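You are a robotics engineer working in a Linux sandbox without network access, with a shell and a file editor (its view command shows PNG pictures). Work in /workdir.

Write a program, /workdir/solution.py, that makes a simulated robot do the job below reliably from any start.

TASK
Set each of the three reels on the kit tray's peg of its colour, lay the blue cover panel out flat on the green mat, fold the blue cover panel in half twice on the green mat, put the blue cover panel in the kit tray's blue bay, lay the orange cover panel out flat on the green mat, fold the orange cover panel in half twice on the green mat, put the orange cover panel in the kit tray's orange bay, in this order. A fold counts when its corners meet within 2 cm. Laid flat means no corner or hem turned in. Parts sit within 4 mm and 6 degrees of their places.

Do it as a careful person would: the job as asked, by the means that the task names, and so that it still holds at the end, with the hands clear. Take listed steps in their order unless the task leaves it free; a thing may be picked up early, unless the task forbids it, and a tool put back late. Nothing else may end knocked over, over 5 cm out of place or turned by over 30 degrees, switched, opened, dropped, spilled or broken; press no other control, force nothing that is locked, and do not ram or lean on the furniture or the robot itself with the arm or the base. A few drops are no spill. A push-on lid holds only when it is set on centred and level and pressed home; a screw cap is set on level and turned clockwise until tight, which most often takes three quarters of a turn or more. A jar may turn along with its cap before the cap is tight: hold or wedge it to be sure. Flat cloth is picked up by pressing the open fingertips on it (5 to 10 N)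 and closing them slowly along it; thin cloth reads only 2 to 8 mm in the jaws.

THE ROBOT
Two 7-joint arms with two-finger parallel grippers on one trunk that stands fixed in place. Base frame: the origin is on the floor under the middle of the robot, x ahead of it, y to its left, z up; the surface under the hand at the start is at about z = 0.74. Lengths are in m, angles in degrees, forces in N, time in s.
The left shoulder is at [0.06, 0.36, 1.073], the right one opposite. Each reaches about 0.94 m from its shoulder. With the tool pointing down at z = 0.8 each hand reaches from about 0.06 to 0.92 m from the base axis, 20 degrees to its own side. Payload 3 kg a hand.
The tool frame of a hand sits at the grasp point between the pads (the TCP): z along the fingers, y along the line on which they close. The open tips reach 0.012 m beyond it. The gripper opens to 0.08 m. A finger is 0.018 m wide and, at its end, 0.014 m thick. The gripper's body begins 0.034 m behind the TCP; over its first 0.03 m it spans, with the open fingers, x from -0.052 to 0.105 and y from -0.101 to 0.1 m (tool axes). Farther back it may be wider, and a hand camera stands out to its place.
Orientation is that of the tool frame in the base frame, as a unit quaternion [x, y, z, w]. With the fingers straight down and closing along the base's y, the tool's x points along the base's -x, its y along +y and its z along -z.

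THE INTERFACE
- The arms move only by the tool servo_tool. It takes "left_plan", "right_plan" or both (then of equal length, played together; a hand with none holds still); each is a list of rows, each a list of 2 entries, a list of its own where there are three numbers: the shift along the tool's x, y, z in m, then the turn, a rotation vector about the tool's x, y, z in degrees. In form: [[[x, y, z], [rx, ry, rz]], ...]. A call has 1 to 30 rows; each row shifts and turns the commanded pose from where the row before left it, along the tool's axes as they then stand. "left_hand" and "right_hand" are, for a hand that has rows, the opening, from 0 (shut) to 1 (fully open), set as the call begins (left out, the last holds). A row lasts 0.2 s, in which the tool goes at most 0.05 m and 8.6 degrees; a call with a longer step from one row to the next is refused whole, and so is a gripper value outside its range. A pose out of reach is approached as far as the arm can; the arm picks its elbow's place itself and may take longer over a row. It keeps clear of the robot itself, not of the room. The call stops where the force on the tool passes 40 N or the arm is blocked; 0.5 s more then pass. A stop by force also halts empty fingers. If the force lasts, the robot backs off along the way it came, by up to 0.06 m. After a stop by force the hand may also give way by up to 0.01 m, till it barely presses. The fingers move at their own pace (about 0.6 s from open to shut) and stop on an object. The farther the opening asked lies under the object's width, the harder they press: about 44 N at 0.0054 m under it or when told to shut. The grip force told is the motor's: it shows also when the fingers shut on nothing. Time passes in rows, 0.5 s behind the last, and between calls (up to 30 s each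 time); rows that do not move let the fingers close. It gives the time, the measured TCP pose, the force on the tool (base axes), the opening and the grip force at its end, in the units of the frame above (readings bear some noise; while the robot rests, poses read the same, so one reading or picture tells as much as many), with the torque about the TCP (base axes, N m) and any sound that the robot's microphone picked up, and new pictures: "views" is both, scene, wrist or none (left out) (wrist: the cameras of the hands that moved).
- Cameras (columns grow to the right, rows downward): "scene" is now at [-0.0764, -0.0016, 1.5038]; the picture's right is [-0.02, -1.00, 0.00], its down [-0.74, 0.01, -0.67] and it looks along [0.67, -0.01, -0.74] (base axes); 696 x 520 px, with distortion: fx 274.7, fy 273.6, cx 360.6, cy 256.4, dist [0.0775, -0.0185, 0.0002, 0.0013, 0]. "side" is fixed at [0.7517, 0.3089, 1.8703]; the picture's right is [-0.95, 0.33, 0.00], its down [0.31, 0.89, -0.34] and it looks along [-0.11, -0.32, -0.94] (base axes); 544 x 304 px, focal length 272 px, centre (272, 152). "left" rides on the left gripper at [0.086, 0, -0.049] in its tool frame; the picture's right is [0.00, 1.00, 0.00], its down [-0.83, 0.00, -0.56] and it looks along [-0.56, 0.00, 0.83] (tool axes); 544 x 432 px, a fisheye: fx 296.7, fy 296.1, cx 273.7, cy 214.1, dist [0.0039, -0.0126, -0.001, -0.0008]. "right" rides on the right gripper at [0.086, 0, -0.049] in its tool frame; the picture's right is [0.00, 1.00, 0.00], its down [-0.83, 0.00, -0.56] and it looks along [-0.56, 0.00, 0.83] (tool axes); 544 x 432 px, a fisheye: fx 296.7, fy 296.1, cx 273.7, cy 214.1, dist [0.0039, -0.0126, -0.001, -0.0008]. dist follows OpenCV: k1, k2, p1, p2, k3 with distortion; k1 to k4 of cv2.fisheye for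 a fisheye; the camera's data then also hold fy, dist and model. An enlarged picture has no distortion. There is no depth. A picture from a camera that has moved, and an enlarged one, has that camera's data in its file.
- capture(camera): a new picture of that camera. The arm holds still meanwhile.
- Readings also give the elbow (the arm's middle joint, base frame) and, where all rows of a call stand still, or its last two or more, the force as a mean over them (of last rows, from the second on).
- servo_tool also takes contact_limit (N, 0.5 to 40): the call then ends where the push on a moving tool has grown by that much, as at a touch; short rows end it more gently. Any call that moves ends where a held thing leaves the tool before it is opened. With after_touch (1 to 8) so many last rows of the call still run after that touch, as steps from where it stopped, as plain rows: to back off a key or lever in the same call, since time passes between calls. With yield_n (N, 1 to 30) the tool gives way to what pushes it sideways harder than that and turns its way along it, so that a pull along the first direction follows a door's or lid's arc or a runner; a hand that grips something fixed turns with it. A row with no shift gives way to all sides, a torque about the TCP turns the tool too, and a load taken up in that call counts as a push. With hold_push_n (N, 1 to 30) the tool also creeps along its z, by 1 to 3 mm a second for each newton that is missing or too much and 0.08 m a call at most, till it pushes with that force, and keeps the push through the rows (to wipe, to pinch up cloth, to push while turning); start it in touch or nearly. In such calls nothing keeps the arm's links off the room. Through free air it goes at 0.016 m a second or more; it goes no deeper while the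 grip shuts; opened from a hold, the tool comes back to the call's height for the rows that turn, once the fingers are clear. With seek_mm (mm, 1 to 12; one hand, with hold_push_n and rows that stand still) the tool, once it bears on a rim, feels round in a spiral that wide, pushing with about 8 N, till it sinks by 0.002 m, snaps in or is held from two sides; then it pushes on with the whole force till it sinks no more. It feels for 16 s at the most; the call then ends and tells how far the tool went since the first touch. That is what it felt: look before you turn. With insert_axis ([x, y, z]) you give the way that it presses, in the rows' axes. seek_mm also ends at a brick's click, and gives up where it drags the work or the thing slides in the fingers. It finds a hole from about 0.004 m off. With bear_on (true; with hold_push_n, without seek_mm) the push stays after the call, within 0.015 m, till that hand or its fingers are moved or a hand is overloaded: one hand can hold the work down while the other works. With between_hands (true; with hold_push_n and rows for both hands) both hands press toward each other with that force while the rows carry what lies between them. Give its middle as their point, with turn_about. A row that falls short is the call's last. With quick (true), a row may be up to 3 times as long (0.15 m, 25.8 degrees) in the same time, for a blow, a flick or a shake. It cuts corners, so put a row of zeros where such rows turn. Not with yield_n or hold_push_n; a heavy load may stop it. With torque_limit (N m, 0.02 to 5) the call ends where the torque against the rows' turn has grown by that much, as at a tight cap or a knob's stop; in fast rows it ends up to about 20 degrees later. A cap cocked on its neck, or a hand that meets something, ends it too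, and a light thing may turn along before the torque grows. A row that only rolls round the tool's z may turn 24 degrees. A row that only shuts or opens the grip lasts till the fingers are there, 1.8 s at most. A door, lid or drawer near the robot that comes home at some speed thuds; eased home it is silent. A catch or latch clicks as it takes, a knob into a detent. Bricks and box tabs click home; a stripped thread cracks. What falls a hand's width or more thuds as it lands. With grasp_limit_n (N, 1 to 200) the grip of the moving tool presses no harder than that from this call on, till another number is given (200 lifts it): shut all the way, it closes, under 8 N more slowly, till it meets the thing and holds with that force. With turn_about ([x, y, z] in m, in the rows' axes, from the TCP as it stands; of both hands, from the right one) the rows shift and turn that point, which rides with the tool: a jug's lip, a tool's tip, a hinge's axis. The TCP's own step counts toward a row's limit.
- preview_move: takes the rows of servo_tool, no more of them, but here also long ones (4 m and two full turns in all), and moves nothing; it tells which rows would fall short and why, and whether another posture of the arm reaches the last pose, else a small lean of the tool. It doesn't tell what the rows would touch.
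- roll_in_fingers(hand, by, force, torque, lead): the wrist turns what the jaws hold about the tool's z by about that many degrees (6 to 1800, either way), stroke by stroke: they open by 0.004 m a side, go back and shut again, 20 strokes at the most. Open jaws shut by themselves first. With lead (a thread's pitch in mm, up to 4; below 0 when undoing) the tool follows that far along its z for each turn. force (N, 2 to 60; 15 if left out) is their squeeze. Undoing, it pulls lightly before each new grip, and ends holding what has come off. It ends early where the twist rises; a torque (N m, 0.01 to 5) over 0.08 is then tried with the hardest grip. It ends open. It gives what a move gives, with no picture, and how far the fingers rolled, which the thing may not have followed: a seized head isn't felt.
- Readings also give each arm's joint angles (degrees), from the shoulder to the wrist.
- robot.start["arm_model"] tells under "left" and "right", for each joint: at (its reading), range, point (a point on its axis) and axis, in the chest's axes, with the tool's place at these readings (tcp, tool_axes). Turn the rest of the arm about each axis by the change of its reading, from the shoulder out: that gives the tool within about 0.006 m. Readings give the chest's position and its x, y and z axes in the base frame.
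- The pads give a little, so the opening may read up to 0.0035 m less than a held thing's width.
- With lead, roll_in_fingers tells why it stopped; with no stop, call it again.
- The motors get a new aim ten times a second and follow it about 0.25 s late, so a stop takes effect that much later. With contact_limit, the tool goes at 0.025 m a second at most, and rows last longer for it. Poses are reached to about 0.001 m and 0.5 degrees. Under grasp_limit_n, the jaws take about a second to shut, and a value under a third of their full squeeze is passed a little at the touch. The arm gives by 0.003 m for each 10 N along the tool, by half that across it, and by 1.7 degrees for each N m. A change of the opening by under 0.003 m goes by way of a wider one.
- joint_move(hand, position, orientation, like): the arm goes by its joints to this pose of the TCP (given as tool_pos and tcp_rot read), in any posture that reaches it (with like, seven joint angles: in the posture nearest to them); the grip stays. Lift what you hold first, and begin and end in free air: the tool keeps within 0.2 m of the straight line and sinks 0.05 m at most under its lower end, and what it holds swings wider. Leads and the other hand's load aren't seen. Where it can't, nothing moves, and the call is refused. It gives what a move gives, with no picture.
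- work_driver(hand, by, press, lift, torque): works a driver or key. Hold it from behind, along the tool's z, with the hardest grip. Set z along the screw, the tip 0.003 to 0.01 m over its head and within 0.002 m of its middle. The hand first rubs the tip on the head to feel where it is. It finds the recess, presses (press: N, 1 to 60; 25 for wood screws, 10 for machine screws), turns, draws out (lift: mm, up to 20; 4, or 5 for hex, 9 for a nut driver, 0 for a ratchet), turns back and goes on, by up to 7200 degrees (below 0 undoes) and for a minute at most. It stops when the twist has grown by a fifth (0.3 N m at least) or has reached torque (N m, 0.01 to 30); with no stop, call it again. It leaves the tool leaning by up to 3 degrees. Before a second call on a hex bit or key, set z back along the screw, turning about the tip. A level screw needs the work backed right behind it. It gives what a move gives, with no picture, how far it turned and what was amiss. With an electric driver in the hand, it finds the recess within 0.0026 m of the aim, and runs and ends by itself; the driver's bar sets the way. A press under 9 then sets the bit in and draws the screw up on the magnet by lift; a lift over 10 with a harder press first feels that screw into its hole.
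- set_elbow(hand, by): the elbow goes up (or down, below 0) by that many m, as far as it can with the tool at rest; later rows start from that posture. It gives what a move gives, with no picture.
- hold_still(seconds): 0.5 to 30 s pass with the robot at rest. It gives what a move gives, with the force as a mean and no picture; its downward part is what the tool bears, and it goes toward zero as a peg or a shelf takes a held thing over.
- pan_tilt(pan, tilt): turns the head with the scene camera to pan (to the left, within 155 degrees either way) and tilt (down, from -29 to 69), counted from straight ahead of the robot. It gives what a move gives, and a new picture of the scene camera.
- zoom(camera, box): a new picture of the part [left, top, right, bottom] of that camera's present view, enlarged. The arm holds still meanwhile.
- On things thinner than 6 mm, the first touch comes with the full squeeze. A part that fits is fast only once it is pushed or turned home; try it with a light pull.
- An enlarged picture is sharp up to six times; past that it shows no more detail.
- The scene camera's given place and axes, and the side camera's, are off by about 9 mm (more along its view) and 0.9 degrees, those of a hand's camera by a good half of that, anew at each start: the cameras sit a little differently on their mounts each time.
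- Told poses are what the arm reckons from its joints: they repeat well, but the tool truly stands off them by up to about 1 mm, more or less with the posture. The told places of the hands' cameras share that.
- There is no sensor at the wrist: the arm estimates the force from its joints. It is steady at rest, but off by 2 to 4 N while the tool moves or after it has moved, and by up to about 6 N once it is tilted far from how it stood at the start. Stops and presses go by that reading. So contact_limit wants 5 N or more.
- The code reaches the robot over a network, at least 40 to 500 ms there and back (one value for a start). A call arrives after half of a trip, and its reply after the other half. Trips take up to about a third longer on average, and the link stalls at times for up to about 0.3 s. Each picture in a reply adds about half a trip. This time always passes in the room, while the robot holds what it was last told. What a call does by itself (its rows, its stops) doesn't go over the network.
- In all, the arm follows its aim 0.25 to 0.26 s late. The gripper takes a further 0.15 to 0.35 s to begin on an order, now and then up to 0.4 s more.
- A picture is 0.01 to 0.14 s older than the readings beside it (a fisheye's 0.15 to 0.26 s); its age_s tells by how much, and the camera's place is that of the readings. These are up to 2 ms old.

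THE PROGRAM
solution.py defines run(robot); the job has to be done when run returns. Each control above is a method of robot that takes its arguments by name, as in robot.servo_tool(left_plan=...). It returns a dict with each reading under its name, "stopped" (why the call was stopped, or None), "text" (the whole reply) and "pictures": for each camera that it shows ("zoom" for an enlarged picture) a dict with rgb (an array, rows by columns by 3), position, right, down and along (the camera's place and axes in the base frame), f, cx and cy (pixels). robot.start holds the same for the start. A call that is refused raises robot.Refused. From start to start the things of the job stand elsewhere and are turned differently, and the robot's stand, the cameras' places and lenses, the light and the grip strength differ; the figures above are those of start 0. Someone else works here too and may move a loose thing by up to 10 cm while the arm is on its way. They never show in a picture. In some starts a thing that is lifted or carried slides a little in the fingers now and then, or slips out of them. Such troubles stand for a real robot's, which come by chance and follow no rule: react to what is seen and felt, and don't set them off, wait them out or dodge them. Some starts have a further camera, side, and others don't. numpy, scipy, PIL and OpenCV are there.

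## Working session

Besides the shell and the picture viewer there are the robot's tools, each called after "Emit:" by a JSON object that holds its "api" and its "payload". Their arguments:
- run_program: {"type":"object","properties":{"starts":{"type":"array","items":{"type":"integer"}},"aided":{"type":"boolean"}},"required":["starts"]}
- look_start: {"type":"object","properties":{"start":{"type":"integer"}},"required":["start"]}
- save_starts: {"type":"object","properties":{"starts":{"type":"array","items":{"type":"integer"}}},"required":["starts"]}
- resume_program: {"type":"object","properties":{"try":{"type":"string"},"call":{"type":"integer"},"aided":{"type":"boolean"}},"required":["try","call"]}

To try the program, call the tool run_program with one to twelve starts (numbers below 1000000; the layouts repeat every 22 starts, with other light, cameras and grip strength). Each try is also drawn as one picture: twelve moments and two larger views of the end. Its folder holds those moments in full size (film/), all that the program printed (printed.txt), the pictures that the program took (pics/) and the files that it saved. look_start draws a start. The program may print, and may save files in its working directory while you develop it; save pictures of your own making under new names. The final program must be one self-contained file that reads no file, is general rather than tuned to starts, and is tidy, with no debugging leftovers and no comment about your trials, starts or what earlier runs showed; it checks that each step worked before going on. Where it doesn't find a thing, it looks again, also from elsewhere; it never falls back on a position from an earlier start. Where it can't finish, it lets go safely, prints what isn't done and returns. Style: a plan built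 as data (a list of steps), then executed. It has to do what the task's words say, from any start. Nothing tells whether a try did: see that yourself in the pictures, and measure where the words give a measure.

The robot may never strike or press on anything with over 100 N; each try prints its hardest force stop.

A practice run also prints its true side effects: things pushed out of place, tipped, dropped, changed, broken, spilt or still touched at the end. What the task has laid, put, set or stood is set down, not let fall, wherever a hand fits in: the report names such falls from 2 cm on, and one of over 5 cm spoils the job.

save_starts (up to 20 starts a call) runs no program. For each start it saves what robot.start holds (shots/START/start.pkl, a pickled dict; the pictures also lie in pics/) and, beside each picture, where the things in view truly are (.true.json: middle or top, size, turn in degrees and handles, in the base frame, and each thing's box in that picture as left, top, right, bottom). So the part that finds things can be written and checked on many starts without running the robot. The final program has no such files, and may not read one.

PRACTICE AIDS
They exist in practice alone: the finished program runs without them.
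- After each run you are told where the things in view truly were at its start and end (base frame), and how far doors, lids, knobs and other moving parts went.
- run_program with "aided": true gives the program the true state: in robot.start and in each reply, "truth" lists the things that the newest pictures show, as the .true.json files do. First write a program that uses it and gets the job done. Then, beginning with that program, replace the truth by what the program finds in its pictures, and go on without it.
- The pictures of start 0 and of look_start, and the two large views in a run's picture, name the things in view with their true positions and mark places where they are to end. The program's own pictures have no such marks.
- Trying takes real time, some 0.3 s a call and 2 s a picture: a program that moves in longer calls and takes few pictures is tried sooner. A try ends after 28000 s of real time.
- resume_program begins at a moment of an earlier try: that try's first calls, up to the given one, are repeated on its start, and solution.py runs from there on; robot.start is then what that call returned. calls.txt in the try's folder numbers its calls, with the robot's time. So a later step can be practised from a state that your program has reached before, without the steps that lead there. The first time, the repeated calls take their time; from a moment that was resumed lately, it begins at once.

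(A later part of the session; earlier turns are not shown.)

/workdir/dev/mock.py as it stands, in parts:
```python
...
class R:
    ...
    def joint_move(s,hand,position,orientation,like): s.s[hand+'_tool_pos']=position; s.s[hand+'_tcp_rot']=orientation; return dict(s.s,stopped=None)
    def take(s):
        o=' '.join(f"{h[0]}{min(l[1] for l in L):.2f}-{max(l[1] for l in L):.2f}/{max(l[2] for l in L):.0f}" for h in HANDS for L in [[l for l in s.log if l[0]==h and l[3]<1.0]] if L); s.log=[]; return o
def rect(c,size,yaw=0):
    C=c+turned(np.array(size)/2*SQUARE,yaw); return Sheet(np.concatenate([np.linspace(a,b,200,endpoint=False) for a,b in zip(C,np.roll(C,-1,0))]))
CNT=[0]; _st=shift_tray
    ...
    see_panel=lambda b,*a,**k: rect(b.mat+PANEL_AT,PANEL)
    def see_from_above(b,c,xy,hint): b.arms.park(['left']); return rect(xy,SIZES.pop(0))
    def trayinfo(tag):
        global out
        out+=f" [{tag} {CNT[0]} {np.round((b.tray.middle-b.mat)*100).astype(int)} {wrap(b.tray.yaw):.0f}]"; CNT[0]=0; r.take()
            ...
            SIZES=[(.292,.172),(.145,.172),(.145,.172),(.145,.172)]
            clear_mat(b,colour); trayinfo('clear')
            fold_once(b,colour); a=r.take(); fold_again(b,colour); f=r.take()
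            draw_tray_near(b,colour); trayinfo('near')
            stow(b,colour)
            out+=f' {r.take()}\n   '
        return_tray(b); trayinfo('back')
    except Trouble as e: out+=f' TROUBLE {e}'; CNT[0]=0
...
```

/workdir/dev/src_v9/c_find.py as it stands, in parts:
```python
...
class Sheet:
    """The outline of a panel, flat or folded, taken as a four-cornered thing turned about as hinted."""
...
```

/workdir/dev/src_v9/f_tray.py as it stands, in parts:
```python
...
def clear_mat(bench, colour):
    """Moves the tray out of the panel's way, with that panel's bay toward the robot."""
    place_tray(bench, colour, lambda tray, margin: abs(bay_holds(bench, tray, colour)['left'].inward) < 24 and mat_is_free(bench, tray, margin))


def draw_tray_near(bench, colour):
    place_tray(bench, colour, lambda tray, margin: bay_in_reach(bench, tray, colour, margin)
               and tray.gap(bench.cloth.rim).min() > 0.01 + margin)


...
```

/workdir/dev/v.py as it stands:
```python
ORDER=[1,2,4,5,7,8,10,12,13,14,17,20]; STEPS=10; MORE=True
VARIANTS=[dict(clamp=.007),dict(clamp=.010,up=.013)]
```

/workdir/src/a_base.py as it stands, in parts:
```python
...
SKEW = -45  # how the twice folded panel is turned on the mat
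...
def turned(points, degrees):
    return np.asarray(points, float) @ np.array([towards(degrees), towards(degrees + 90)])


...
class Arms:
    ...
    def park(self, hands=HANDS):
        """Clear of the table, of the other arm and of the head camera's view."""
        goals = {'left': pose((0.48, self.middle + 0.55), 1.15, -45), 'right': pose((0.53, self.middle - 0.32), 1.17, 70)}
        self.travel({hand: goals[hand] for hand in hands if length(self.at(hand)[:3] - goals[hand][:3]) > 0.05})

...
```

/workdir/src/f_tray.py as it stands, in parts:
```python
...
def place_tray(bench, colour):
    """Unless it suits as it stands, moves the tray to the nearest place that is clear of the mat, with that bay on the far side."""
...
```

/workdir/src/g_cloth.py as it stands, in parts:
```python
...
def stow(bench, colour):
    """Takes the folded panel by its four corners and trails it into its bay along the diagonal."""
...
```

```bash
cd /workdir && cat dev/sol.py dev/build.sh dev/ta.sh dev/ed.py && python - <<'E'
s=open('dev/mock.py').read()
s=s.replace("    def take(s):","    def set_elbow(s,**k): return dict(s.s,stopped=None)\n    def take(s):")
s=s.replace("def rect(c,size,yaw=0):","def rect(c,size,yaw=0):")
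s=s.replace("return Sheet(np.concatenate([np.linspace(a,b,200,endpoint=False) for a,b in zip(C,np.roll(C,-1,0))]))","return Sheet(np.concatenate([np.linspace(a,b,200,endpoint=False) for a,b in zip(C,np.roll(C,-1,0))]),yaw)")
s=s.replace("b.arms.park(['left']); return rect(xy,SIZES.pop(0))","b.arms.park(['left']); return rect(xy if hint!=SKEW else b.stack_at+turned((.0725,.086),SKEW),SIZES.pop(0),hint)\n    see_tip=lambda b,c,aim: aim")
s=s.replace("clear_mat(b,colour); trayinfo('clear')","place_tray(b,colour); trayinfo('clear')").replace("draw_tray_near(b,colour)","place_tray(b,colour)")
s=s.replace("            stow(b,colour)\n            out+=f' {r.take()}\\n   '","            stow(b,colour)\n            out+=f' f2 {f} stow {r.take()}\\n   '")
open('dev/mock.py','w').write(s)
E
(for i in "0 1 2 3 4 5" "6 7 8 9 10" "11 12 13 14 15 16" "17 18 19 20 21"; do python dev/mock.py $i > /tmp/m_${i%% *}.txt 2>&1 & done; wait; cat /tmp/m_0.txt /tmp/m_6.txt /tmp/m_11.txt /tmp/m_17.txt); nproc
```

```text
import glob as _g
for _f in sorted(_g.glob('/workdir/src/[a-z]_*.py')): exec(compile(open(_f).read(),_f,'exec'))
np.set_printoptions(precision=1,suppress=True,linewidth=200)
#!/bin/bash
# build.sh [extra dev files...]   (none: the final program)
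cd /workdir; cat src/[a-z]_*.py "$@" > solution.py; python3 -m py_compile solution.py && python3 -m pyflakes solution.py 2>/dev/null | head; wc -l solution.py
#!/bin/bash
# ta.sh run pattern [width]: trace lines of all starts of a run
cd /workdir; for f in $(ls -v runs/${1}_start*/trace.txt); do echo "== $(dirname $f | sed 's/.*start//')"; grep -E "$2" $f | sed -E 's/^\[[0-9]+ t[0-9]+ w[0-9]+\] (>> )?//; s/ y-?[0-9]+ r0/ r0/g; s/above (blue|orange) @[^|]*\|//' | cut -c1-${3:-170}; done
def sub(f,a,b,n=1):
    s=open(f).read(); assert s.count(a)>=1,(f,a); open(f,'w').write(s.replace(a,b) if n==0 else s.replace(a,b,n))
A='src/a_base.py'; B='src/b_eyes.py'; G='src/g_cloth.py'; E='src/e_reels.py'; D='src/d_bench.py'; C='src/c_find.py'; F='src/f_tray.py'; Z='src/z_plan.py'
0 mat [59.   1.5] tray [  7. -40.] 120 [clear 1 [  6 -40] 109] [near 0 [  6 -40] 109] f2 l0.37-0.70/69 r0.37-0.61/54 stow r0.52-0.76/78
    [clear 3 [  6 -37] -71] [near 0 [  6 -37] -71] f2 l0.37-0.70/69 r0.37-0.61/54 stow r0.52-0.77/81
    [back 3 [  7 -39] 120] 3.2s
1 mat [ 44.  -13.5] tray [ 13. -23.] -99 [clear 1 [ 14 -34] 109] [near 0 [ 14 -34] 109] f2 l0.31-0.62/46 r0.25-0.44/63 stow r0.37-0.68/71
    [clear 1 [ 14 -33] -90] [near 0 [ 14 -33] -90] f2 l0.31-0.62/46 r0.25-0.44/63 stow r0.37-0.72/87
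    [back 1 [ 13 -23] -99] 2.5s
2 mat [44.   6.5] tray [ 12. -39.] 68 [clear 0 [ 12 -39] 68] [near 0 [ 12 -39] 68] f2 l0.25-0.54/68 r0.31-0.53/71 stow r0.50-0.72/115
    [clear 2 [ 13 -34] -71] [near 0 [ 13 -34] -71] f2 l0.25-0.54/68 r0.31-0.53/71 stow r0.51-0.71/88
    [back 2 [ 12 -39] 68] 1.6s
3 mat [54.  -3.5] tray [  1. -18.] -3 [clear 2 [  6 -39] 71] [near 0 [  6 -39] 71] f2 l0.33-0.68/60 r0.34-0.55/56 stow r0.45-0.76/105
    [clear 2 [  8 -36] -71] [near 0 [  8 -36] -71] f2 l0.33-0.68/60 r0.34-0.55/56 stow r0.45-0.73/78
    [back 2 [  1 -18] -3] 4.5s
4 mat [49.   1.5] tray [ 12. -40.] 113 [clear 0 [ 12 -40] 113] [near 0 [ 12 -40] 113] f2 l0.30-0.61/63 r0.30-0.54/63 stow r0.48-0.71/76
    [clear 1 [ 11 -39] -109] [near 0 [ 11 -39] -109] f2 l0.30-0.61/63 r0.30-0.54/63 stow r0.48-0.76/108
    [back 2 [ 12 -40] 113] 0.5s
5 mat [54.  -3.5] tray [  5. -35.] 96 [clear 0 [  5 -35] 96] [near 0 [  5 -35] 96] f2 l0.33-0.68/60 r0.34-0.55/56 stow r0.45-0.73/89
    [clear 1 [  5 -33] -90] [near 0 [  5 -33] -90] f2 l0.33-0.68/60 r0.34-0.55/56 stow r0.45-0.74/95
    [back 1 [  5 -32] 96] 0.4s
6 mat [44.  -3.5] tray [ 16. -38.] -95 [clear 1 [ 16 -38] 109] [near 0 [ 16 -38] 109] f2 l0.28-0.59/52 r0.28-0.47/66 stow r0.42-0.71/76
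    [clear 1 [ 16 -38] -106] [near 0 [ 16 -38] -106] f2 l0.28-0.59/52 r0.28-0.47/66 stow r0.42-0.76/103
    [back 1 [ 16 -38] -95] 1.9s
7 mat [44.  -3.5] tray [  5. -37.] 106 [clear 0 [  5 -37] 106] [near 0 [  5 -37] 106] f2 l0.28-0.59/52 r0.28-0.47/66 stow r0.42-0.61/81
    [clear 1 [  5 -35] -98] [near 0 [  5 -35] -98] f2 l0.28-0.59/52 r0.28-0.47/66 stow r0.42-0.64/100
    [back 2 [  5 -37] 106] 1.2s
8 mat [54.  -3.5] tray [  6. -33.] -90 [clear 1 [  6 -33] 90] [near 0 [  6 -33] 90] f2 l0.33-0.68/60 r0.34-0.55/56 stow r0.45-0.75/95
    [clear 1 [  6 -33] -90] [near 0 [  6 -33] -90] f2 l0.33-0.68/60 r0.34-0.55/56 stow r0.45-0.75/95
    [back 0 [  6 -33] -90] 1.3s
9 mat [49.   1.5] tray [ 16. -33.] -132 [clear 1 [ 15 -34] 109] [near 0 [ 15 -34] 109] f2 l0.30-0.61/63 r0.30-0.54/63 stow r0.48-0.76/83
    [clear 2 [ 11 -37] -109] [near 0 [ 11 -37] -109] f2 l0.30-0.61/63 r0.30-0.54/63 stow r0.48-0.76/110
    [back 1 [ 16 -33] -132] 1.9s
10 mat [59.  -8.5] tray [ 10. -29.] 91 [clear 1 [  3 -33] 91] [near 0 [  3 -33] 91] f2 l0.37-0.74/58 r0.37-0.57/47 stow r0.44-0.76/90
    [clear 1 [  3 -33] -90] [near 0 [  3 -33] -90] f2 l0.37-0.74/58 r0.37-0.57/47 stow r0.44-0.76/91
    [back 2 [ 11 -29] 91] 2.4s
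11 mat [49.   1.5] tray [  9. -41.] -100 [clear 1 [  9 -39] 109] [near 0 [  9 -39] 109] f2 l0.30-0.61/63 r0.30-0.54/63 stow r0.48-0.69/80
    [clear 1 [  9 -39] -109] [near 0 [  9 -39] -109] f2 l0.30-0.61/63 r0.30-0.54/63 stow r0.48-0.74/108
    [back 1 [  9 -41] -100] 1.7s
12 mat [49.  -8.5] tray [ 15. -38.] -97 [clear 2 [ 11 -37] 74] [near 0 [ 11 -37] 74] f2 l0.30-0.66/51 r0.30-0.49/57 stow r0.38-0.76/100
    [clear 2 [ 13 -34] -71] [near 0 [ 13 -34] -71] f2 l0.30-0.66/51 r0.30-0.49/57 stow r0.38-0.72/75
    [back 1 [ 15 -38] -97] 3.0s
13 mat [49.   1.5] tray [  5. -37.] -80 [clear 2 [  5 -38] 74] [near 0 [  5 -38] 74] f2 l0.30-0.61/63 r0.30-0.54/63 stow r0.48-0.70/107
    [clear 2 [ 10 -39] -109] [near 0 [ 10 -39] -109] f2 l0.30-0.61/63 r0.30-0.54/63 stow r0.48-0.75/108
    [back 1 [  5 -37] -80] 3.4s
14 mat [49.   1.5] tray [ 11. -41.] 92 [clear 0 [ 11 -41] 92] [near 0 [ 11 -41] 92] f2 l0.30-0.61/63 r0.30-0.54/63 stow r0.48-0.74/91
    [clear 1 [ 11 -39] -109] [near 0 [ 11 -39] -109] f2 l0.30-0.61/63 r0.30-0.54/63 stow r0.48-0.76/108
    [back 3 [ 11 -41] 92] 1.3s
15 mat [49.   1.5] tray [  1. -20.] -173 [clear 2 [  1 -38] 109] [near 0 [  1 -38] 109] f2 l0.30-0.61/63 r0.30-0.54/63 stow r0.48-0.62/82
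    [clear 2 [  1 -39] -109] [near 0 [  1 -39] -109] f2 l0.30-0.61/63 r0.30-0.54/63 stow r0.45-0.66/108
    [back 2 [  1 -20] -173] 2.9s
16 mat [49.   1.5] tray [ 10. -37.] -98 [clear 2 [ 10 -35] 109] [near 0 [ 10 -35] 109] f2 l0.30-0.61/63 r0.30-0.54/63 stow r0.48-0.71/83
    [clear 1 [ 10 -35] -98] [near 0 [ 10 -35] -98] f2 l0.30-0.61/63 r0.30-0.54/63 stow r0.48-0.75/103
    [back 0 [ 10 -35] -98] 0.8s
17 mat [49.   1.5] tray [ 14. -36.] 113 [clear 0 [ 14 -36] 113] [near 0 [ 14 -36] 113] f2 l0.30-0.61/63 r0.30-0.54/63 stow r0.48-0.73/79
    [clear 1 [ 13 -32] -82] [near 0 [ 13 -32] -82] f2 l0.30-0.61/63 r0.30-0.54/63 stow r0.48-0.77/94
    [back 2 [ 14 -36] 113] 1.6s
18 mat [49.  -8.5] tray [  8. -38.] 93 [clear 0 [  8 -38] 93] [near 0 [  8 -38] 93] f2 l0.30-0.66/51 r0.30-0.49/57 stow r0.38-0.71/85
    [clear 1 [  8 -38] -106] [near 0 [  8 -38] -106] f2 l0.30-0.66/51 r0.30-0.49/57 stow r0.38-0.73/99
    [back 2 [  8 -36] 93] 1.4s
19 mat [54.  -3.5] tray [  8. -32.] 16 [clear 1 [  6 -37] 71] [near 0 [  6 -37] 71] f2 l0.33-0.68/60 r0.34-0.55/56 stow r0.45-0.76/106
    [clear 2 [  8 -36] -71] [near 0 [  8 -36] -71] f2 l0.33-0.68/60 r0.34-0.55/56 stow r0.45-0.73/78
    [back 2 [  8 -32] 16] 2.2s
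20 mat [59.   1.5] tray [ 11. -41.] 117 [clear 1 [  6 -41] 109] [near 0 [  6 -41] 109] f2 l0.37-0.70/69 r0.37-0.61/54 stow r0.52-0.76/78
    [clear 2 [  4 -36] -74] [near 0 [  4 -36] -74] f2 l0.37-0.70/69 r0.37-0.61/54 stow r0.52-0.75/84
    [back 3 [ 11 -40] 117] 2.2s
21 mat [49.   1.5] tray [ 16. -39.] -97 [clear 3 [ 11 -39] 71] [near 0 [ 11 -39] 71] f2 l0.30-0.61/63 r0.30-0.54/63 stow r0.48-0.76/108
    [clear 2 [ 13 -34] -71] [near 0 [ 13 -34] -71] f2 l0.30-0.61/63 r0.30-0.54/63 stow r0.48-0.74/83
    [back 1 [ 16 -39] -97] 3.4s
2
```

```bash
cd /workdir && dev/build.sh dev/hook.py dev/num.py dev/z4.py dev/v.py
```

```text
1452 solution.py
```

Emit:
{"api": "run_program", "payload": {"starts": [1,2,4,5,7,8,10,12,13,14,17,20], "aided": true}}

```text
start 1: the program ran to its end; ended at 324 s after 182 calls; force stops 0; side effects: none; picture: runs/081_start1/film.png
truly, at the start (base frame, m): kit tray middle [0.573, -0.367, 0.777], turned -100.0 degrees; orange thread reel middle [0.483, 0.008, 0.767], turned 112.0 degrees; blue thread reel middle [0.779, -0.116, 0.765], turned -84.0 degrees; elastic reel middle [0.687, -0.154, 0.757], turned 28.0 degrees; blue cover panel middle [0.36, 0.196, 0.739], its own corners [[0.226, 0.366, 0.705], [0.232, 0.026, 0.718], [0.503, 0.03, 0.742], [0.488, 0.371, 0.742]], 100% lying open; green mat top [0.44, -0.135, 0.742], turned -90.0 degrees; kit tray's blue bay top [0.459, -0.348, 0.746], turned -100.0 degrees; orange cover panel middle [0.593, 0.208, 0.741], its own corners [[0.777, 0.072, 0.74], [0.693, 0.402, 0.74], [0.418, 0.341, 0.743], [0.502, 0.011, 0.742]], 100% lying open; kit tray's orange bay top [0.687, -0.386, 0.745], turned -100.0 degrees
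truly, at the end (base frame, m): kit tray middle [0.585, -0.468, 0.775], turned 112.0 degrees; orange thread reel middle [0.555, -0.396, 0.791], turned -42.0 degrees; blue thread reel middle [0.614, -0.541, 0.791], turned 130.0 degrees; elastic reel middle [0.585, -0.469, 0.783], turned -88.0 degrees; blue cover panel middle [0.691, -0.441, 0.76], its own corners [[0.719, -0.337, 0.783], [0.7, -0.337, 0.771], [0.61, -0.408, 0.748], [0.72, -0.368, 0.752]], 25% lying open; green mat top [0.44, -0.135, 0.742], turned -90.0 degrees; kit tray's blue bay top [0.692, -0.425, 0.744], turned 112.0 degrees; orange cover panel middle [0.727, 0.174, 0.74], its own corners [[0.858, -0.014, 0.74], [0.885, 0.326, 0.74], [0.605, 0.356, 0.741], [0.578, 0.016, 0.742]], 100% lying open; kit tray's orange bay top [0.478, -0.512, 0.744], turned 112.0 degrees

start 2: the program ran to its end; ended at 251 s after 151 calls; force stops 1, the hardest at 40 N; side effects: none; picture: runs/081_start2/film.png
truly, at the start (base frame, m): kit tray middle [0.556, -0.322, 0.775], turned 68.0 degrees; orange thread reel middle [0.707, -0.012, 0.765], turned -157.0 degrees; blue thread reel middle [0.518, 0.053, 0.767], turned -137.0 degrees; elastic reel middle [0.524, -0.054, 0.759], turned 80.0 degrees; blue cover panel middle [0.36, 0.404, 0.739], its own corners [[0.219, 0.562, 0.695], [0.236, 0.224, 0.735], [0.516, 0.25, 0.744], [0.473, 0.589, 0.741]], 100% lying open; green mat top [0.44, 0.065, 0.742], turned -90.0 degrees; kit tray's blue bay top [0.663, -0.365, 0.744], turned 68.0 degrees; orange cover panel middle [0.611, 0.384, 0.741], its own corners [[0.788, 0.239, 0.74], [0.721, 0.573, 0.74], [0.443, 0.525, 0.742], [0.511, 0.191, 0.742]], 100% lying open; kit tray's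 orange bay top [0.449, -0.279, 0.744], turned 68.0 degrees
truly, at the end (base frame, m): kit tray middle [0.556, -0.323, 0.775], turned 68.0 degrees; orange thread reel middle [0.585, -0.251, 0.791], turned -163.0 degrees; blue thread reel middle [0.528, -0.395, 0.791], turned -140.0 degrees; elastic reel middle [0.556, -0.323, 0.783], turned 84.0 degrees; blue cover panel middle [0.415, 0.054, 0.75], its own corners [[0.442, -0.027, 0.744], [0.444, -0.029, 0.744], [0.458, -0.039, 0.743], [0.451, -0.03, 0.742]], 27% lying open; green mat top [0.44, 0.065, 0.742], turned -90.0 degrees; kit tray's blue bay top [0.663, -0.366, 0.744], turned 68.0 degrees; orange cover panel middle [0.727, 0.375, 0.74], its own corners [[0.859, 0.188, 0.74], [0.884, 0.528, 0.74], [0.603, 0.556, 0.741], [0.578, 0.217, 0.742]], 100% lying open; kit tray's orange bay top [0.449, -0.28, 0.744], turned 68.0 degrees
set reel 2 of 3 on its peg: the hand met something on its way to the blue reel
fold the blue panel in half again: the left hand fell short of [  0.402   0.273   1.044 -90.    -13.     10.   ]

start 4: the program ran to its end; ended at 343 s after 195 calls; force stops 0; side effects: none; picture: runs/081_start4/film.png
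truly, at the start (base frame, m): kit tray middle [0.611, -0.382, 0.775], turned 113.0 degrees; orange thread reel middle [0.543, -0.133, 0.767], turned -99.0 degrees; blue thread reel middle [0.846, 0.064, 0.765], turned -121.0 degrees; elastic reel middle [0.831, -0.036, 0.757], turned 49.0 degrees; blue cover panel middle [0.405, 0.334, 0.739], its own corners [[0.269, 0.498, 0.696], [0.283, 0.159, 0.721], [0.555, 0.174, 0.742], [0.525, 0.514, 0.742]], 99% lying open; green mat top [0.49, 0.015, 0.742], turned -90.0 degrees; kit tray's blue bay top [0.717, -0.337, 0.744], turned 113.0 degrees; orange cover panel middle [0.693, 0.365, 0.741], its own corners [[0.784, 0.154, 0.74], [0.878, 0.482, 0.74], [0.609, 0.567, 0.741], [0.516, 0.24, 0.741]], 100% lying open; kit tray's orange bay top [0.504, -0.427, 0.744], turned 113.0 degrees
truly, at the end (base frame, m): kit tray middle [0.611, -0.382, 0.775], turned 113.0 degrees; orange thread reel middle [0.58, -0.31, 0.791], turned -101.0 degrees; blue thread reel middle [0.641, -0.455, 0.791], turned -126.0 degrees; elastic reel middle [0.611, -0.383, 0.783], turned 49.0 degrees; blue cover panel middle [0.716, -0.355, 0.756], its own corners [[0.745, -0.242, 0.744], [0.73, -0.244, 0.748], [0.638, -0.321, 0.744], [0.746, -0.31, 0.744]], 28% lying open; green mat top [0.49, 0.015, 0.742], turned -90.0 degrees; kit tray's blue bay top [0.717, -0.337, 0.744], turned 113.0 degrees; orange cover panel middle [0.793, 0.384, 0.74], its own corners [[0.904, 0.183, 0.74], [0.965, 0.519, 0.74], [0.689, 0.576, 0.741], [0.628, 0.242, 0.74]], 100% lying open; kit tray's orange bay top [0.504, -0.427, 0.744], turned 113.0 degrees
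fold the blue panel in half: the fingers did not get hold of the cloth

start 5: the program ran to its end; ended at 321 s after 185 calls; force stops 1, the hardest at 40 N; side effects: none; picture: runs/081_start5/film.png
truly, at the start (base frame, m): kit tray middle [0.591, -0.384, 0.775], turned 96.0 degrees; orange thread reel middle [0.84, -0.034, 0.765], turned -39.0 degrees; blue thread reel middle [0.811, -0.141, 0.765], turned -64.0 degrees; elastic reel middle [0.573, -0.107, 0.759], turned 40.0 degrees; blue cover panel middle [0.472, 0.314, 0.74], its own corners [[0.322, 0.482, 0.723], [0.337, 0.142, 0.737], [0.618, 0.15, 0.744], [0.598, 0.491, 0.741]], 100% lying open; green mat top [0.54, -0.035, 0.742], turned -90.0 degrees; kit tray's blue bay top [0.706, -0.372, 0.744], turned 96.0 degrees; orange cover panel middle [0.741, 0.312, 0.741], its own corners [[0.843, 0.107, 0.74], [0.92, 0.439, 0.74], [0.647, 0.51, 0.741], [0.57, 0.178, 0.741]], 100% lying open; kit tray's orange bay top [0.476, -0.396, 0.744], turned 96.0 degrees
truly, at the end (base frame, m): kit tray middle [0.591, -0.384, 0.775], turned 96.0 degrees; orange thread reel middle [0.582, -0.306, 0.791], turned -40.0 degrees; blue thread reel middle [0.598, -0.462, 0.791], turned -59.0 degrees; elastic reel middle [0.59, -0.384, 0.783], turned 34.0 degrees; blue cover panel middle [0.714, -0.366, 0.752], its own corners [[0.782, -0.287, 0.746], [0.769, -0.285, 0.75], [0.778, -0.298, 0.744], [0.786, -0.304, 0.763]], 27% lying open; green mat top [0.54, -0.035, 0.742], turned -90.0 degrees; kit tray's blue bay top [0.706, -0.372, 0.744], turned 96.0 degrees; orange cover panel middle [0.842, 0.334, 0.74], its own corners [[0.952, 0.134, 0.74], [1.014, 0.47, 0.74], [0.738, 0.527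, 0.741], [0.678, 0.193, 0.74]], 100% lying open; kit tray's orange bay top [0.476, -0.396, 0.744], turned 96.0 degrees

start 7: the program ran to its end; ended at 383 s after 187 calls; force stops 3, the hardest at 40 N; side effects: none; picture: runs/081_start7/film.png
truly, at the start (base frame, m): kit tray middle [0.491, -0.407, 0.775], turned 106.0 degrees; orange thread reel middle [0.509, -0.159, 0.767], turned 70.0 degrees; blue thread reel middle [0.547, -0.031, 0.767], turned -47.0 degrees; elastic reel middle [0.657, -0.113, 0.757], turned 174.0 degrees; blue cover panel middle [0.362, 0.304, 0.74], its own corners [[0.224, 0.468, 0.702], [0.232, 0.128, 0.732], [0.512, 0.144, 0.743], [0.482, 0.484, 0.741]], 100% lying open; green mat top [0.44, -0.035, 0.742], turned -90.0 degrees; kit tray's blue bay top [0.602, -0.376, 0.744], turned 106.0 degrees; orange cover panel middle [0.615, 0.27, 0.741], its own corners [[0.791, 0.124, 0.74], [0.726, 0.459, 0.74], [0.448, 0.412, 0.742], [0.513, 0.078, 0.742]], 100% lying open; kit tray's orange bay top [0.38, -0.438, 0.744], turned 106.0 degrees
truly, at the end (base frame, m): kit tray middle [0.491, -0.407, 0.775], turned 106.0 degrees; orange thread reel middle [0.471, -0.331, 0.791], turned 77.0 degrees; blue thread reel middle [0.512, -0.482, 0.791], turned -50.0 degrees; elastic reel middle [0.492, -0.406, 0.783], turned 166.0 degrees; blue cover panel middle [0.601, -0.37, 0.752], its own corners [[0.651, -0.291, 0.746], [0.64, -0.278, 0.751], [0.643, -0.299, 0.746], [0.642, -0.301, 0.749]], 26% lying open; green mat top [0.44, -0.035, 0.742], turned -90.0 degrees; kit tray's blue bay top [0.603, -0.376, 0.744], turned 106.0 degrees; orange cover panel middle [0.729, 0.276, 0.74], its own corners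 [[0.858, 0.086, 0.74], [0.888, 0.427, 0.74], [0.608, 0.459, 0.742], [0.578, 0.119, 0.742]], 100% lying open; kit tray's orange bay top [0.38, -0.437, 0.744], turned 106.0 degrees
fold the blue panel in half: the fingers did not get hold of the cloth

start 8: the program ran to its end; ended at 373 s after 199 calls; force stops 0; side effects: none; picture: runs/081_start8/film.png
truly, at the start (base frame, m): kit tray middle [0.598, -0.368, 0.775], turned -91.0 degrees; orange thread reel middle [0.756, -0.038, 0.765], turned -32.0 degrees; blue thread reel middle [0.804, -0.129, 0.765], turned -44.0 degrees; elastic reel middle [0.602, -0.143, 0.759], turned -58.0 degrees; blue cover panel middle [0.476, 0.296, 0.741], its own corners [[0.338, 0.479, 0.739], [0.328, 0.138, 0.728], [0.606, 0.119, 0.742], [0.619, 0.46, 0.741]], 100% lying open; green mat top [0.54, -0.035, 0.742], turned -90.0 degrees; kit tray's blue bay top [0.483, -0.366, 0.744], turned -91.0 degrees; orange cover panel middle [0.737, 0.227, 0.741], its own corners [[0.856, 0.031, 0.74], [0.904, 0.368, 0.74], [0.627, 0.416, 0.741], [0.578, 0.079, 0.742]], 100% lying open; kit tray's orange bay top [0.714, -0.369, 0.744], turned -91.0 degrees
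truly, at the end (base frame, m): kit tray middle [0.607, -0.383, 0.775], turned 106.0 degrees; orange thread reel middle [0.586, -0.308, 0.791], turned 170.0 degrees; blue thread reel middle [0.629, -0.458, 0.791], turned 150.0 degrees; elastic reel middle [0.607, -0.383, 0.783], turned 131.0 degrees; blue cover panel middle [0.726, -0.348, 0.75], its own corners [[0.764, -0.254, 0.763], [0.751, -0.258, 0.761], [0.765, -0.26, 0.748], [0.773, -0.26, 0.763]], 27% lying open; green mat top [0.54, -0.035, 0.742], turned -90.0 degrees; kit tray's blue bay top [0.718, -0.352, 0.744], turned 106.0 degrees; orange cover panel middle [0.839, 0.262, 0.74], its own corners [[0.955, 0.064, 0.74], [1.008, 0.401, 0.74], [0.73, 0.452, 0.741], [0.678, 0.116, 0.742]], 100% lying open; kit tray's orange bay top [0.496, -0.414, 0.744], turned 106.0 degrees

start 10: the program ran to its end; ended at 358 s after 193 calls; force stops 0; side effects: none; picture: runs/081_start10/film.png
truly, at the start (base frame, m): kit tray middle [0.695, -0.374, 0.776], turned 92.0 degrees; orange thread reel middle [0.848, -0.078, 0.765], turned 99.0 degrees; blue thread reel middle [0.784, -0.01, 0.765], turned 16.0 degrees; elastic reel middle [0.612, -0.151, 0.759], turned 82.0 degrees; blue cover panel middle [0.507, 0.22, 0.739], its own corners [[0.377, 0.388, 0.7], [0.382, 0.048, 0.718], [0.653, 0.057, 0.742], [0.631, 0.397, 0.742]], 99% lying open; green mat top [0.59, -0.085, 0.742], turned -90.0 degrees; kit tray's blue bay top [0.81, -0.371, 0.745], turned 92.0 degrees; orange cover panel middle [0.757, 0.22, 0.741], its own corners [[0.924, 0.063, 0.74], [0.88, 0.401, 0.74], [0.599, 0.373, 0.743], [0.643, 0.035, 0.742]], 100% lying open; kit tray's orange bay top [0.579, -0.377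, 0.745], turned 92.0 degrees
truly, at the end (base frame, m): kit tray middle [0.621, -0.416, 0.775], turned 91.0 degrees; orange thread reel middle [0.62, -0.338, 0.791], turned 115.0 degrees; blue thread reel middle [0.622, -0.493, 0.791], turned 17.0 degrees; elastic reel middle [0.621, -0.415, 0.783], turned 77.0 degrees; blue cover panel middle [0.742, -0.409, 0.751], its own corners [[0.814, -0.339, 0.744], [0.807, -0.332, 0.75], [0.808, -0.342, 0.744], [0.807, -0.353, 0.746]], 25% lying open; green mat top [0.59, -0.085, 0.742], turned -90.0 degrees; kit tray's blue bay top [0.736, -0.414, 0.744], turned 91.0 degrees; orange cover panel middle [0.875, 0.225, 0.741], its own corners [[1.002, 0.035, 0.74], [1.034, 0.375, 0.74], [0.754, 0.407, 0.741], [0.724, 0.07, 0.742]], 100% lying open; kit tray's orange bay top [0.505, -0.417, 0.744], turned 91.0 degrees

start 12: the program ran to its end; ended at 341 s after 192 calls; force stops 0; side effects: none; picture: runs/081_start12/film.png
truly, at the start (base frame, m): kit tray middle [0.639, -0.469, 0.775], turned -97.0 degrees; orange thread reel middle [0.749, -0.094, 0.765], turned 39.0 degrees; blue thread reel middle [0.598, -0.12, 0.767], turned 58.0 degrees; elastic reel middle [0.492, -0.195, 0.759], turned -102.0 degrees; blue cover panel middle [0.434, 0.261, 0.741], its own corners [[0.291, 0.44, 0.74], [0.288, 0.098, 0.738], [0.569, 0.088, 0.743], [0.572, 0.429, 0.74]], 100% lying open; green mat top [0.49, -0.085, 0.742], turned -90.0 degrees; kit tray's blue bay top [0.524, -0.455, 0.744], turned -97.0 degrees; orange cover panel middle [0.663, 0.282, 0.741], its own corners [[0.784, 0.087, 0.74], [0.828, 0.425, 0.74], [0.55, 0.47, 0.741], [0.506, 0.132, 0.741]], 100% lying open; kit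 tray's orange bay top [0.753, -0.483, 0.744], turned -97.0 degrees
truly, at the end (base frame, m): kit tray middle [0.598, -0.455, 0.775], turned 74.0 degrees; orange thread reel middle [0.62, -0.381, 0.791], turned -149.0 degrees; blue thread reel middle [0.575, -0.53, 0.791], turned -132.0 degrees; elastic reel middle [0.597, -0.456, 0.783], turned 71.0 degrees; blue cover panel middle [0.713, -0.487, 0.752], its own corners [[0.807, -0.437, 0.744], [0.796, -0.429, 0.746], [0.795, -0.449, 0.744], [0.796, -0.452, 0.744]], 27% lying open; green mat top [0.49, -0.085, 0.742], turned -90.0 degrees; kit tray's blue bay top [0.708, -0.488, 0.744], turned 74.0 degrees; orange cover panel middle [0.78, 0.299, 0.74], its own corners [[0.911, 0.11, 0.74], [0.938, 0.451, 0.74], [0.657, 0.481, 0.741], [0.631, 0.141, 0.74]], 100% lying open; kit tray's orange bay top [0.487, -0.423, 0.744], turned 74.0 degrees
truly, parts that move: top grey cabinet drawer slides from 0 (shut) to 315 (open) mm: 0 at the start, 0 to 0 on the way, 0 at the end

start 13: the program ran to its end; ended at 350 s after 195 calls; force stops 0; side effects: none; picture: runs/081_start13/film.png
truly, at the start (base frame, m): kit tray middle [0.541, -0.359, 0.775], turned -80.0 degrees; orange thread reel middle [0.708, 0.066, 0.765], turned 81.0 degrees; blue thread reel middle [0.58, -0.104, 0.767], turned 163.0 degrees; elastic reel middle [0.497, -0.058, 0.759], turned 34.0 degrees; blue cover panel middle [0.406, 0.372, 0.739], its own corners [[0.278, 0.549, 0.709], [0.282, 0.209, 0.705], [0.541, 0.199, 0.744], [0.542, 0.541, 0.741]], 100% lying open; green mat top [0.49, 0.015, 0.742], turned -90.0 degrees; kit tray's blue bay top [0.428, -0.379, 0.744], turned -80.0 degrees; orange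 cover panel middle [0.696, 0.285, 0.741], its own corners [[0.87, 0.136, 0.74], [0.81, 0.472, 0.74], [0.531, 0.43, 0.743], [0.592, 0.096, 0.742]], 100% lying open; kit tray's orange bay top [0.655, -0.339, 0.744], turned -80.0 degrees
truly, at the end (base frame, m): kit tray middle [0.505, -0.379, 0.775], turned 73.0 degrees; orange thread reel middle [0.529, -0.306, 0.791], turned -120.0 degrees; blue thread reel middle [0.482, -0.454, 0.791], turned -46.0 degrees; elastic reel middle [0.505, -0.38, 0.783], turned -62.0 degrees; blue cover panel middle [0.624, -0.409, 0.751], its own corners [[0.709, -0.356, 0.744], [0.705, -0.35, 0.746], [0.709, -0.37, 0.744], [0.714, -0.372, 0.752]], 27% lying open; green mat top [0.49, 0.015, 0.742], turned -90.0 degrees; kit tray's blue bay top [0.616, -0.413, 0.744], turned 73.0 degrees; orange cover panel middle [0.771, 0.324, 0.74], its own corners [[0.905, 0.138, 0.74], [0.926, 0.479, 0.74], [0.645, 0.504, 0.741], [0.626, 0.164, 0.742]], 100% lying open; kit tray's orange bay top [0.395, -0.345, 0.744], turned 73.0 degrees

start 14: the program ran to its end; ended at 363 s after 179 calls; force stops 0; side effects: none; picture: runs/081_start14/film.png
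truly, at the start (base frame, m): kit tray middle [0.602, -0.393, 0.775], turned 93.0 degrees; orange thread reel middle [0.777, -0.067, 0.765], turned -29.0 degrees; blue thread reel middle [0.713, -0.091, 0.765], turned 73.0 degrees; elastic reel middle [0.508, -0.112, 0.759], turned -9.0 degrees; blue cover panel middle [0.42, 0.364, 0.74], its own corners [[0.278, 0.543, 0.733], [0.278, 0.202, 0.725], [0.555, 0.191, 0.744], [0.558, 0.532, 0.742]], 100% lying open; green mat top [0.49, 0.015, 0.742], turned -90.0 degrees; kit tray's blue bay top [0.717, -0.387, 0.744], turned 93.0 degrees; orange cover panel middle [0.695, 0.357, 0.741], its own corners [[0.871, 0.211, 0.74], [0.806, 0.545, 0.74], [0.528, 0.499, 0.743], [0.593, 0.166, 0.742]], 100% lying open; kit tray's orange bay top [0.487, -0.398, 0.744], turned 93.0 degrees
truly, at the end (base frame, m): kit tray middle [0.602, -0.393, 0.775], turned 93.0 degrees; orange thread reel middle [0.598, -0.314, 0.791], turned -34.0 degrees; blue thread reel middle [0.606, -0.47, 0.791], turned 113.0 degrees; elastic reel middle [0.602, -0.392, 0.783], turned -9.0 degrees; blue cover panel middle [0.729, -0.384, 0.752], its own corners [[0.792, -0.307, 0.744], [0.786, -0.303, 0.746], [0.795, -0.322, 0.744], [0.795, -0.324, 0.745]], 25% lying open; green mat top [0.49, 0.015, 0.742], turned -90.0 degrees; kit tray's blue bay top [0.717, -0.387, 0.744], turned 93.0 degrees; orange cover panel middle [0.775, 0.324, 0.74], its own corners [[0.91, 0.138, 0.74], [0.93, 0.48, 0.74], [0.649, 0.504, 0.741], [0.629, 0.165, 0.742]], 100% lying open; kit tray's orange bay top [0.487, -0.398, 0.744], turned 93.0 degrees
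set reel 1 of 3 on its peg: the hand met something on its way to the black reel

start 17: the program ran to its end; ended at 287 s after 168 calls; force stops 0; side effects: none; picture: runs/081_start17/film.png
truly, at the start (base frame, m): kit tray middle [0.625, -0.348, 0.775], turned 113.0 degrees; orange thread reel middle [0.471, -0.077, 0.767], turned -53.0 degrees; blue thread reel middle [0.546, 0.022, 0.767], turned -169.0 degrees; elastic reel middle [0.592, -0.112, 0.759], turned -14.0 degrees; blue cover panel middle [0.406, 0.358, 0.739], its own corners [[0.272, 0.517, 0.691], [0.283, 0.178, 0.731], [0.561, 0.203, 0.744], [0.521, 0.542, 0.742]], 99% lying open; green mat top [0.49, 0.015, 0.742], turned -90.0 degrees; kit tray's blue bay top [0.731, -0.304, 0.744], turned 113.0 degrees; orange cover panel middle [0.642, 0.355, 0.741], its own corners [[0.763, 0.161, 0.74], [0.807, 0.499, 0.74], [0.529, 0.543, 0.742], [0.485, 0.205, 0.743]], 100% lying open; kit tray's orange bay top [0.518, -0.393, 0.744], turned 113.0 degrees
truly, at the end (base frame, m): kit tray middle [0.625, -0.348, 0.775], turned 113.0 degrees; orange thread reel middle [0.594, -0.276, 0.791], turned -51.0 degrees; blue thread reel middle [0.656, -0.42, 0.791], turned -170.0 degrees; elastic reel middle [0.625, -0.349, 0.783], turned -22.0 degrees; blue cover panel middle [0.744, -0.289, 0.753], its own corners [[0.768, -0.195, 0.757], [0.755, -0.193, 0.761], [0.767, -0.208, 0.753], [0.768, -0.213, 0.756]], 25% lying open; green mat top [0.49, 0.015, 0.742], turned -90.0 degrees; kit tray's blue bay top [0.731, -0.304, 0.744], turned 113.0 degrees; orange cover panel middle [0.786, 0.389, 0.74], its own corners [[0.905, 0.193, 0.74], [0.953, 0.532, 0.74], [0.674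, 0.578, 0.741], [0.627, 0.241, 0.74]], 100% lying open; kit tray's orange bay top [0.518, -0.393, 0.744], turned 113.0 degrees
set reel 2 of 3 on its peg: a move was stopped in row 8 (right hand): the held thing left the tool; the commanded pose is now the measured one

start 20: the program ran to its end; ended at 371 s after 207 calls; force stops 1, the hardest at 40 N; side effects: none; picture: runs/081_start20/film.png
truly, at the start (base frame, m): kit tray middle [0.696, -0.395, 0.775], turned 117.0 degrees; orange thread reel middle [0.836, -0.127, 0.765], turned 139.0 degrees; blue thread reel middle [0.882, 0.098, 0.765], turned 132.0 degrees; elastic reel middle [0.647, -0.013, 0.759], turned -49.0 degrees; blue cover panel middle [0.505, 0.322, 0.739], its own corners [[0.377, 0.501, 0.711], [0.387, 0.162, 0.699], [0.638, 0.148, 0.742], [0.643, 0.489, 0.742]], 99% lying open; green mat top [0.59, 0.015, 0.742], turned -90.0 degrees; kit tray's blue bay top [0.799, -0.343, 0.744], turned 117.0 degrees; orange cover panel middle [0.8, 0.329, 0.741], its own corners [[0.999, 0.216, 0.74], [0.878, 0.534, 0.74], [0.612, 0.441, 0.742], [0.733, 0.122, 0.742]], 100% lying open; kit tray's orange bay top [0.593, -0.447, 0.744], turned 117.0 degrees
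truly, at the end (base frame, m): kit tray middle [0.65, -0.394, 0.775], turned 110.0 degrees; orange thread reel middle [0.625, -0.32, 0.791], turned 138.0 degrees; blue thread reel middle [0.676, -0.468, 0.791], turned 122.0 degrees; elastic reel middle [0.65, -0.394, 0.783], turned -56.0 degrees; blue cover panel middle [0.766, -0.347, 0.753], its own corners [[0.816, -0.254, 0.753], [0.801, -0.251, 0.756], [0.796, -0.275, 0.744], [0.807, -0.282, 0.746]], 26% lying open; green mat top [0.59, 0.015, 0.742], turned -90.0 degrees; kit tray's blue bay top [0.759, -0.355, 0.744], turned 110.0 degrees; orange cover panel middle [0.874, 0.325, 0.741], its own corners [[1.018, 0.148, 0.74], [1.021, 0.487, 0.74], [0.739, 0.497, 0.741], [0.736, 0.158, 0.743]], 100% lying open; kit tray's orange bay top [0.541, -0.432, 0.744], turned 110.0 degrees
fold the blue panel in half: the fingers did not get hold of the cloth
```

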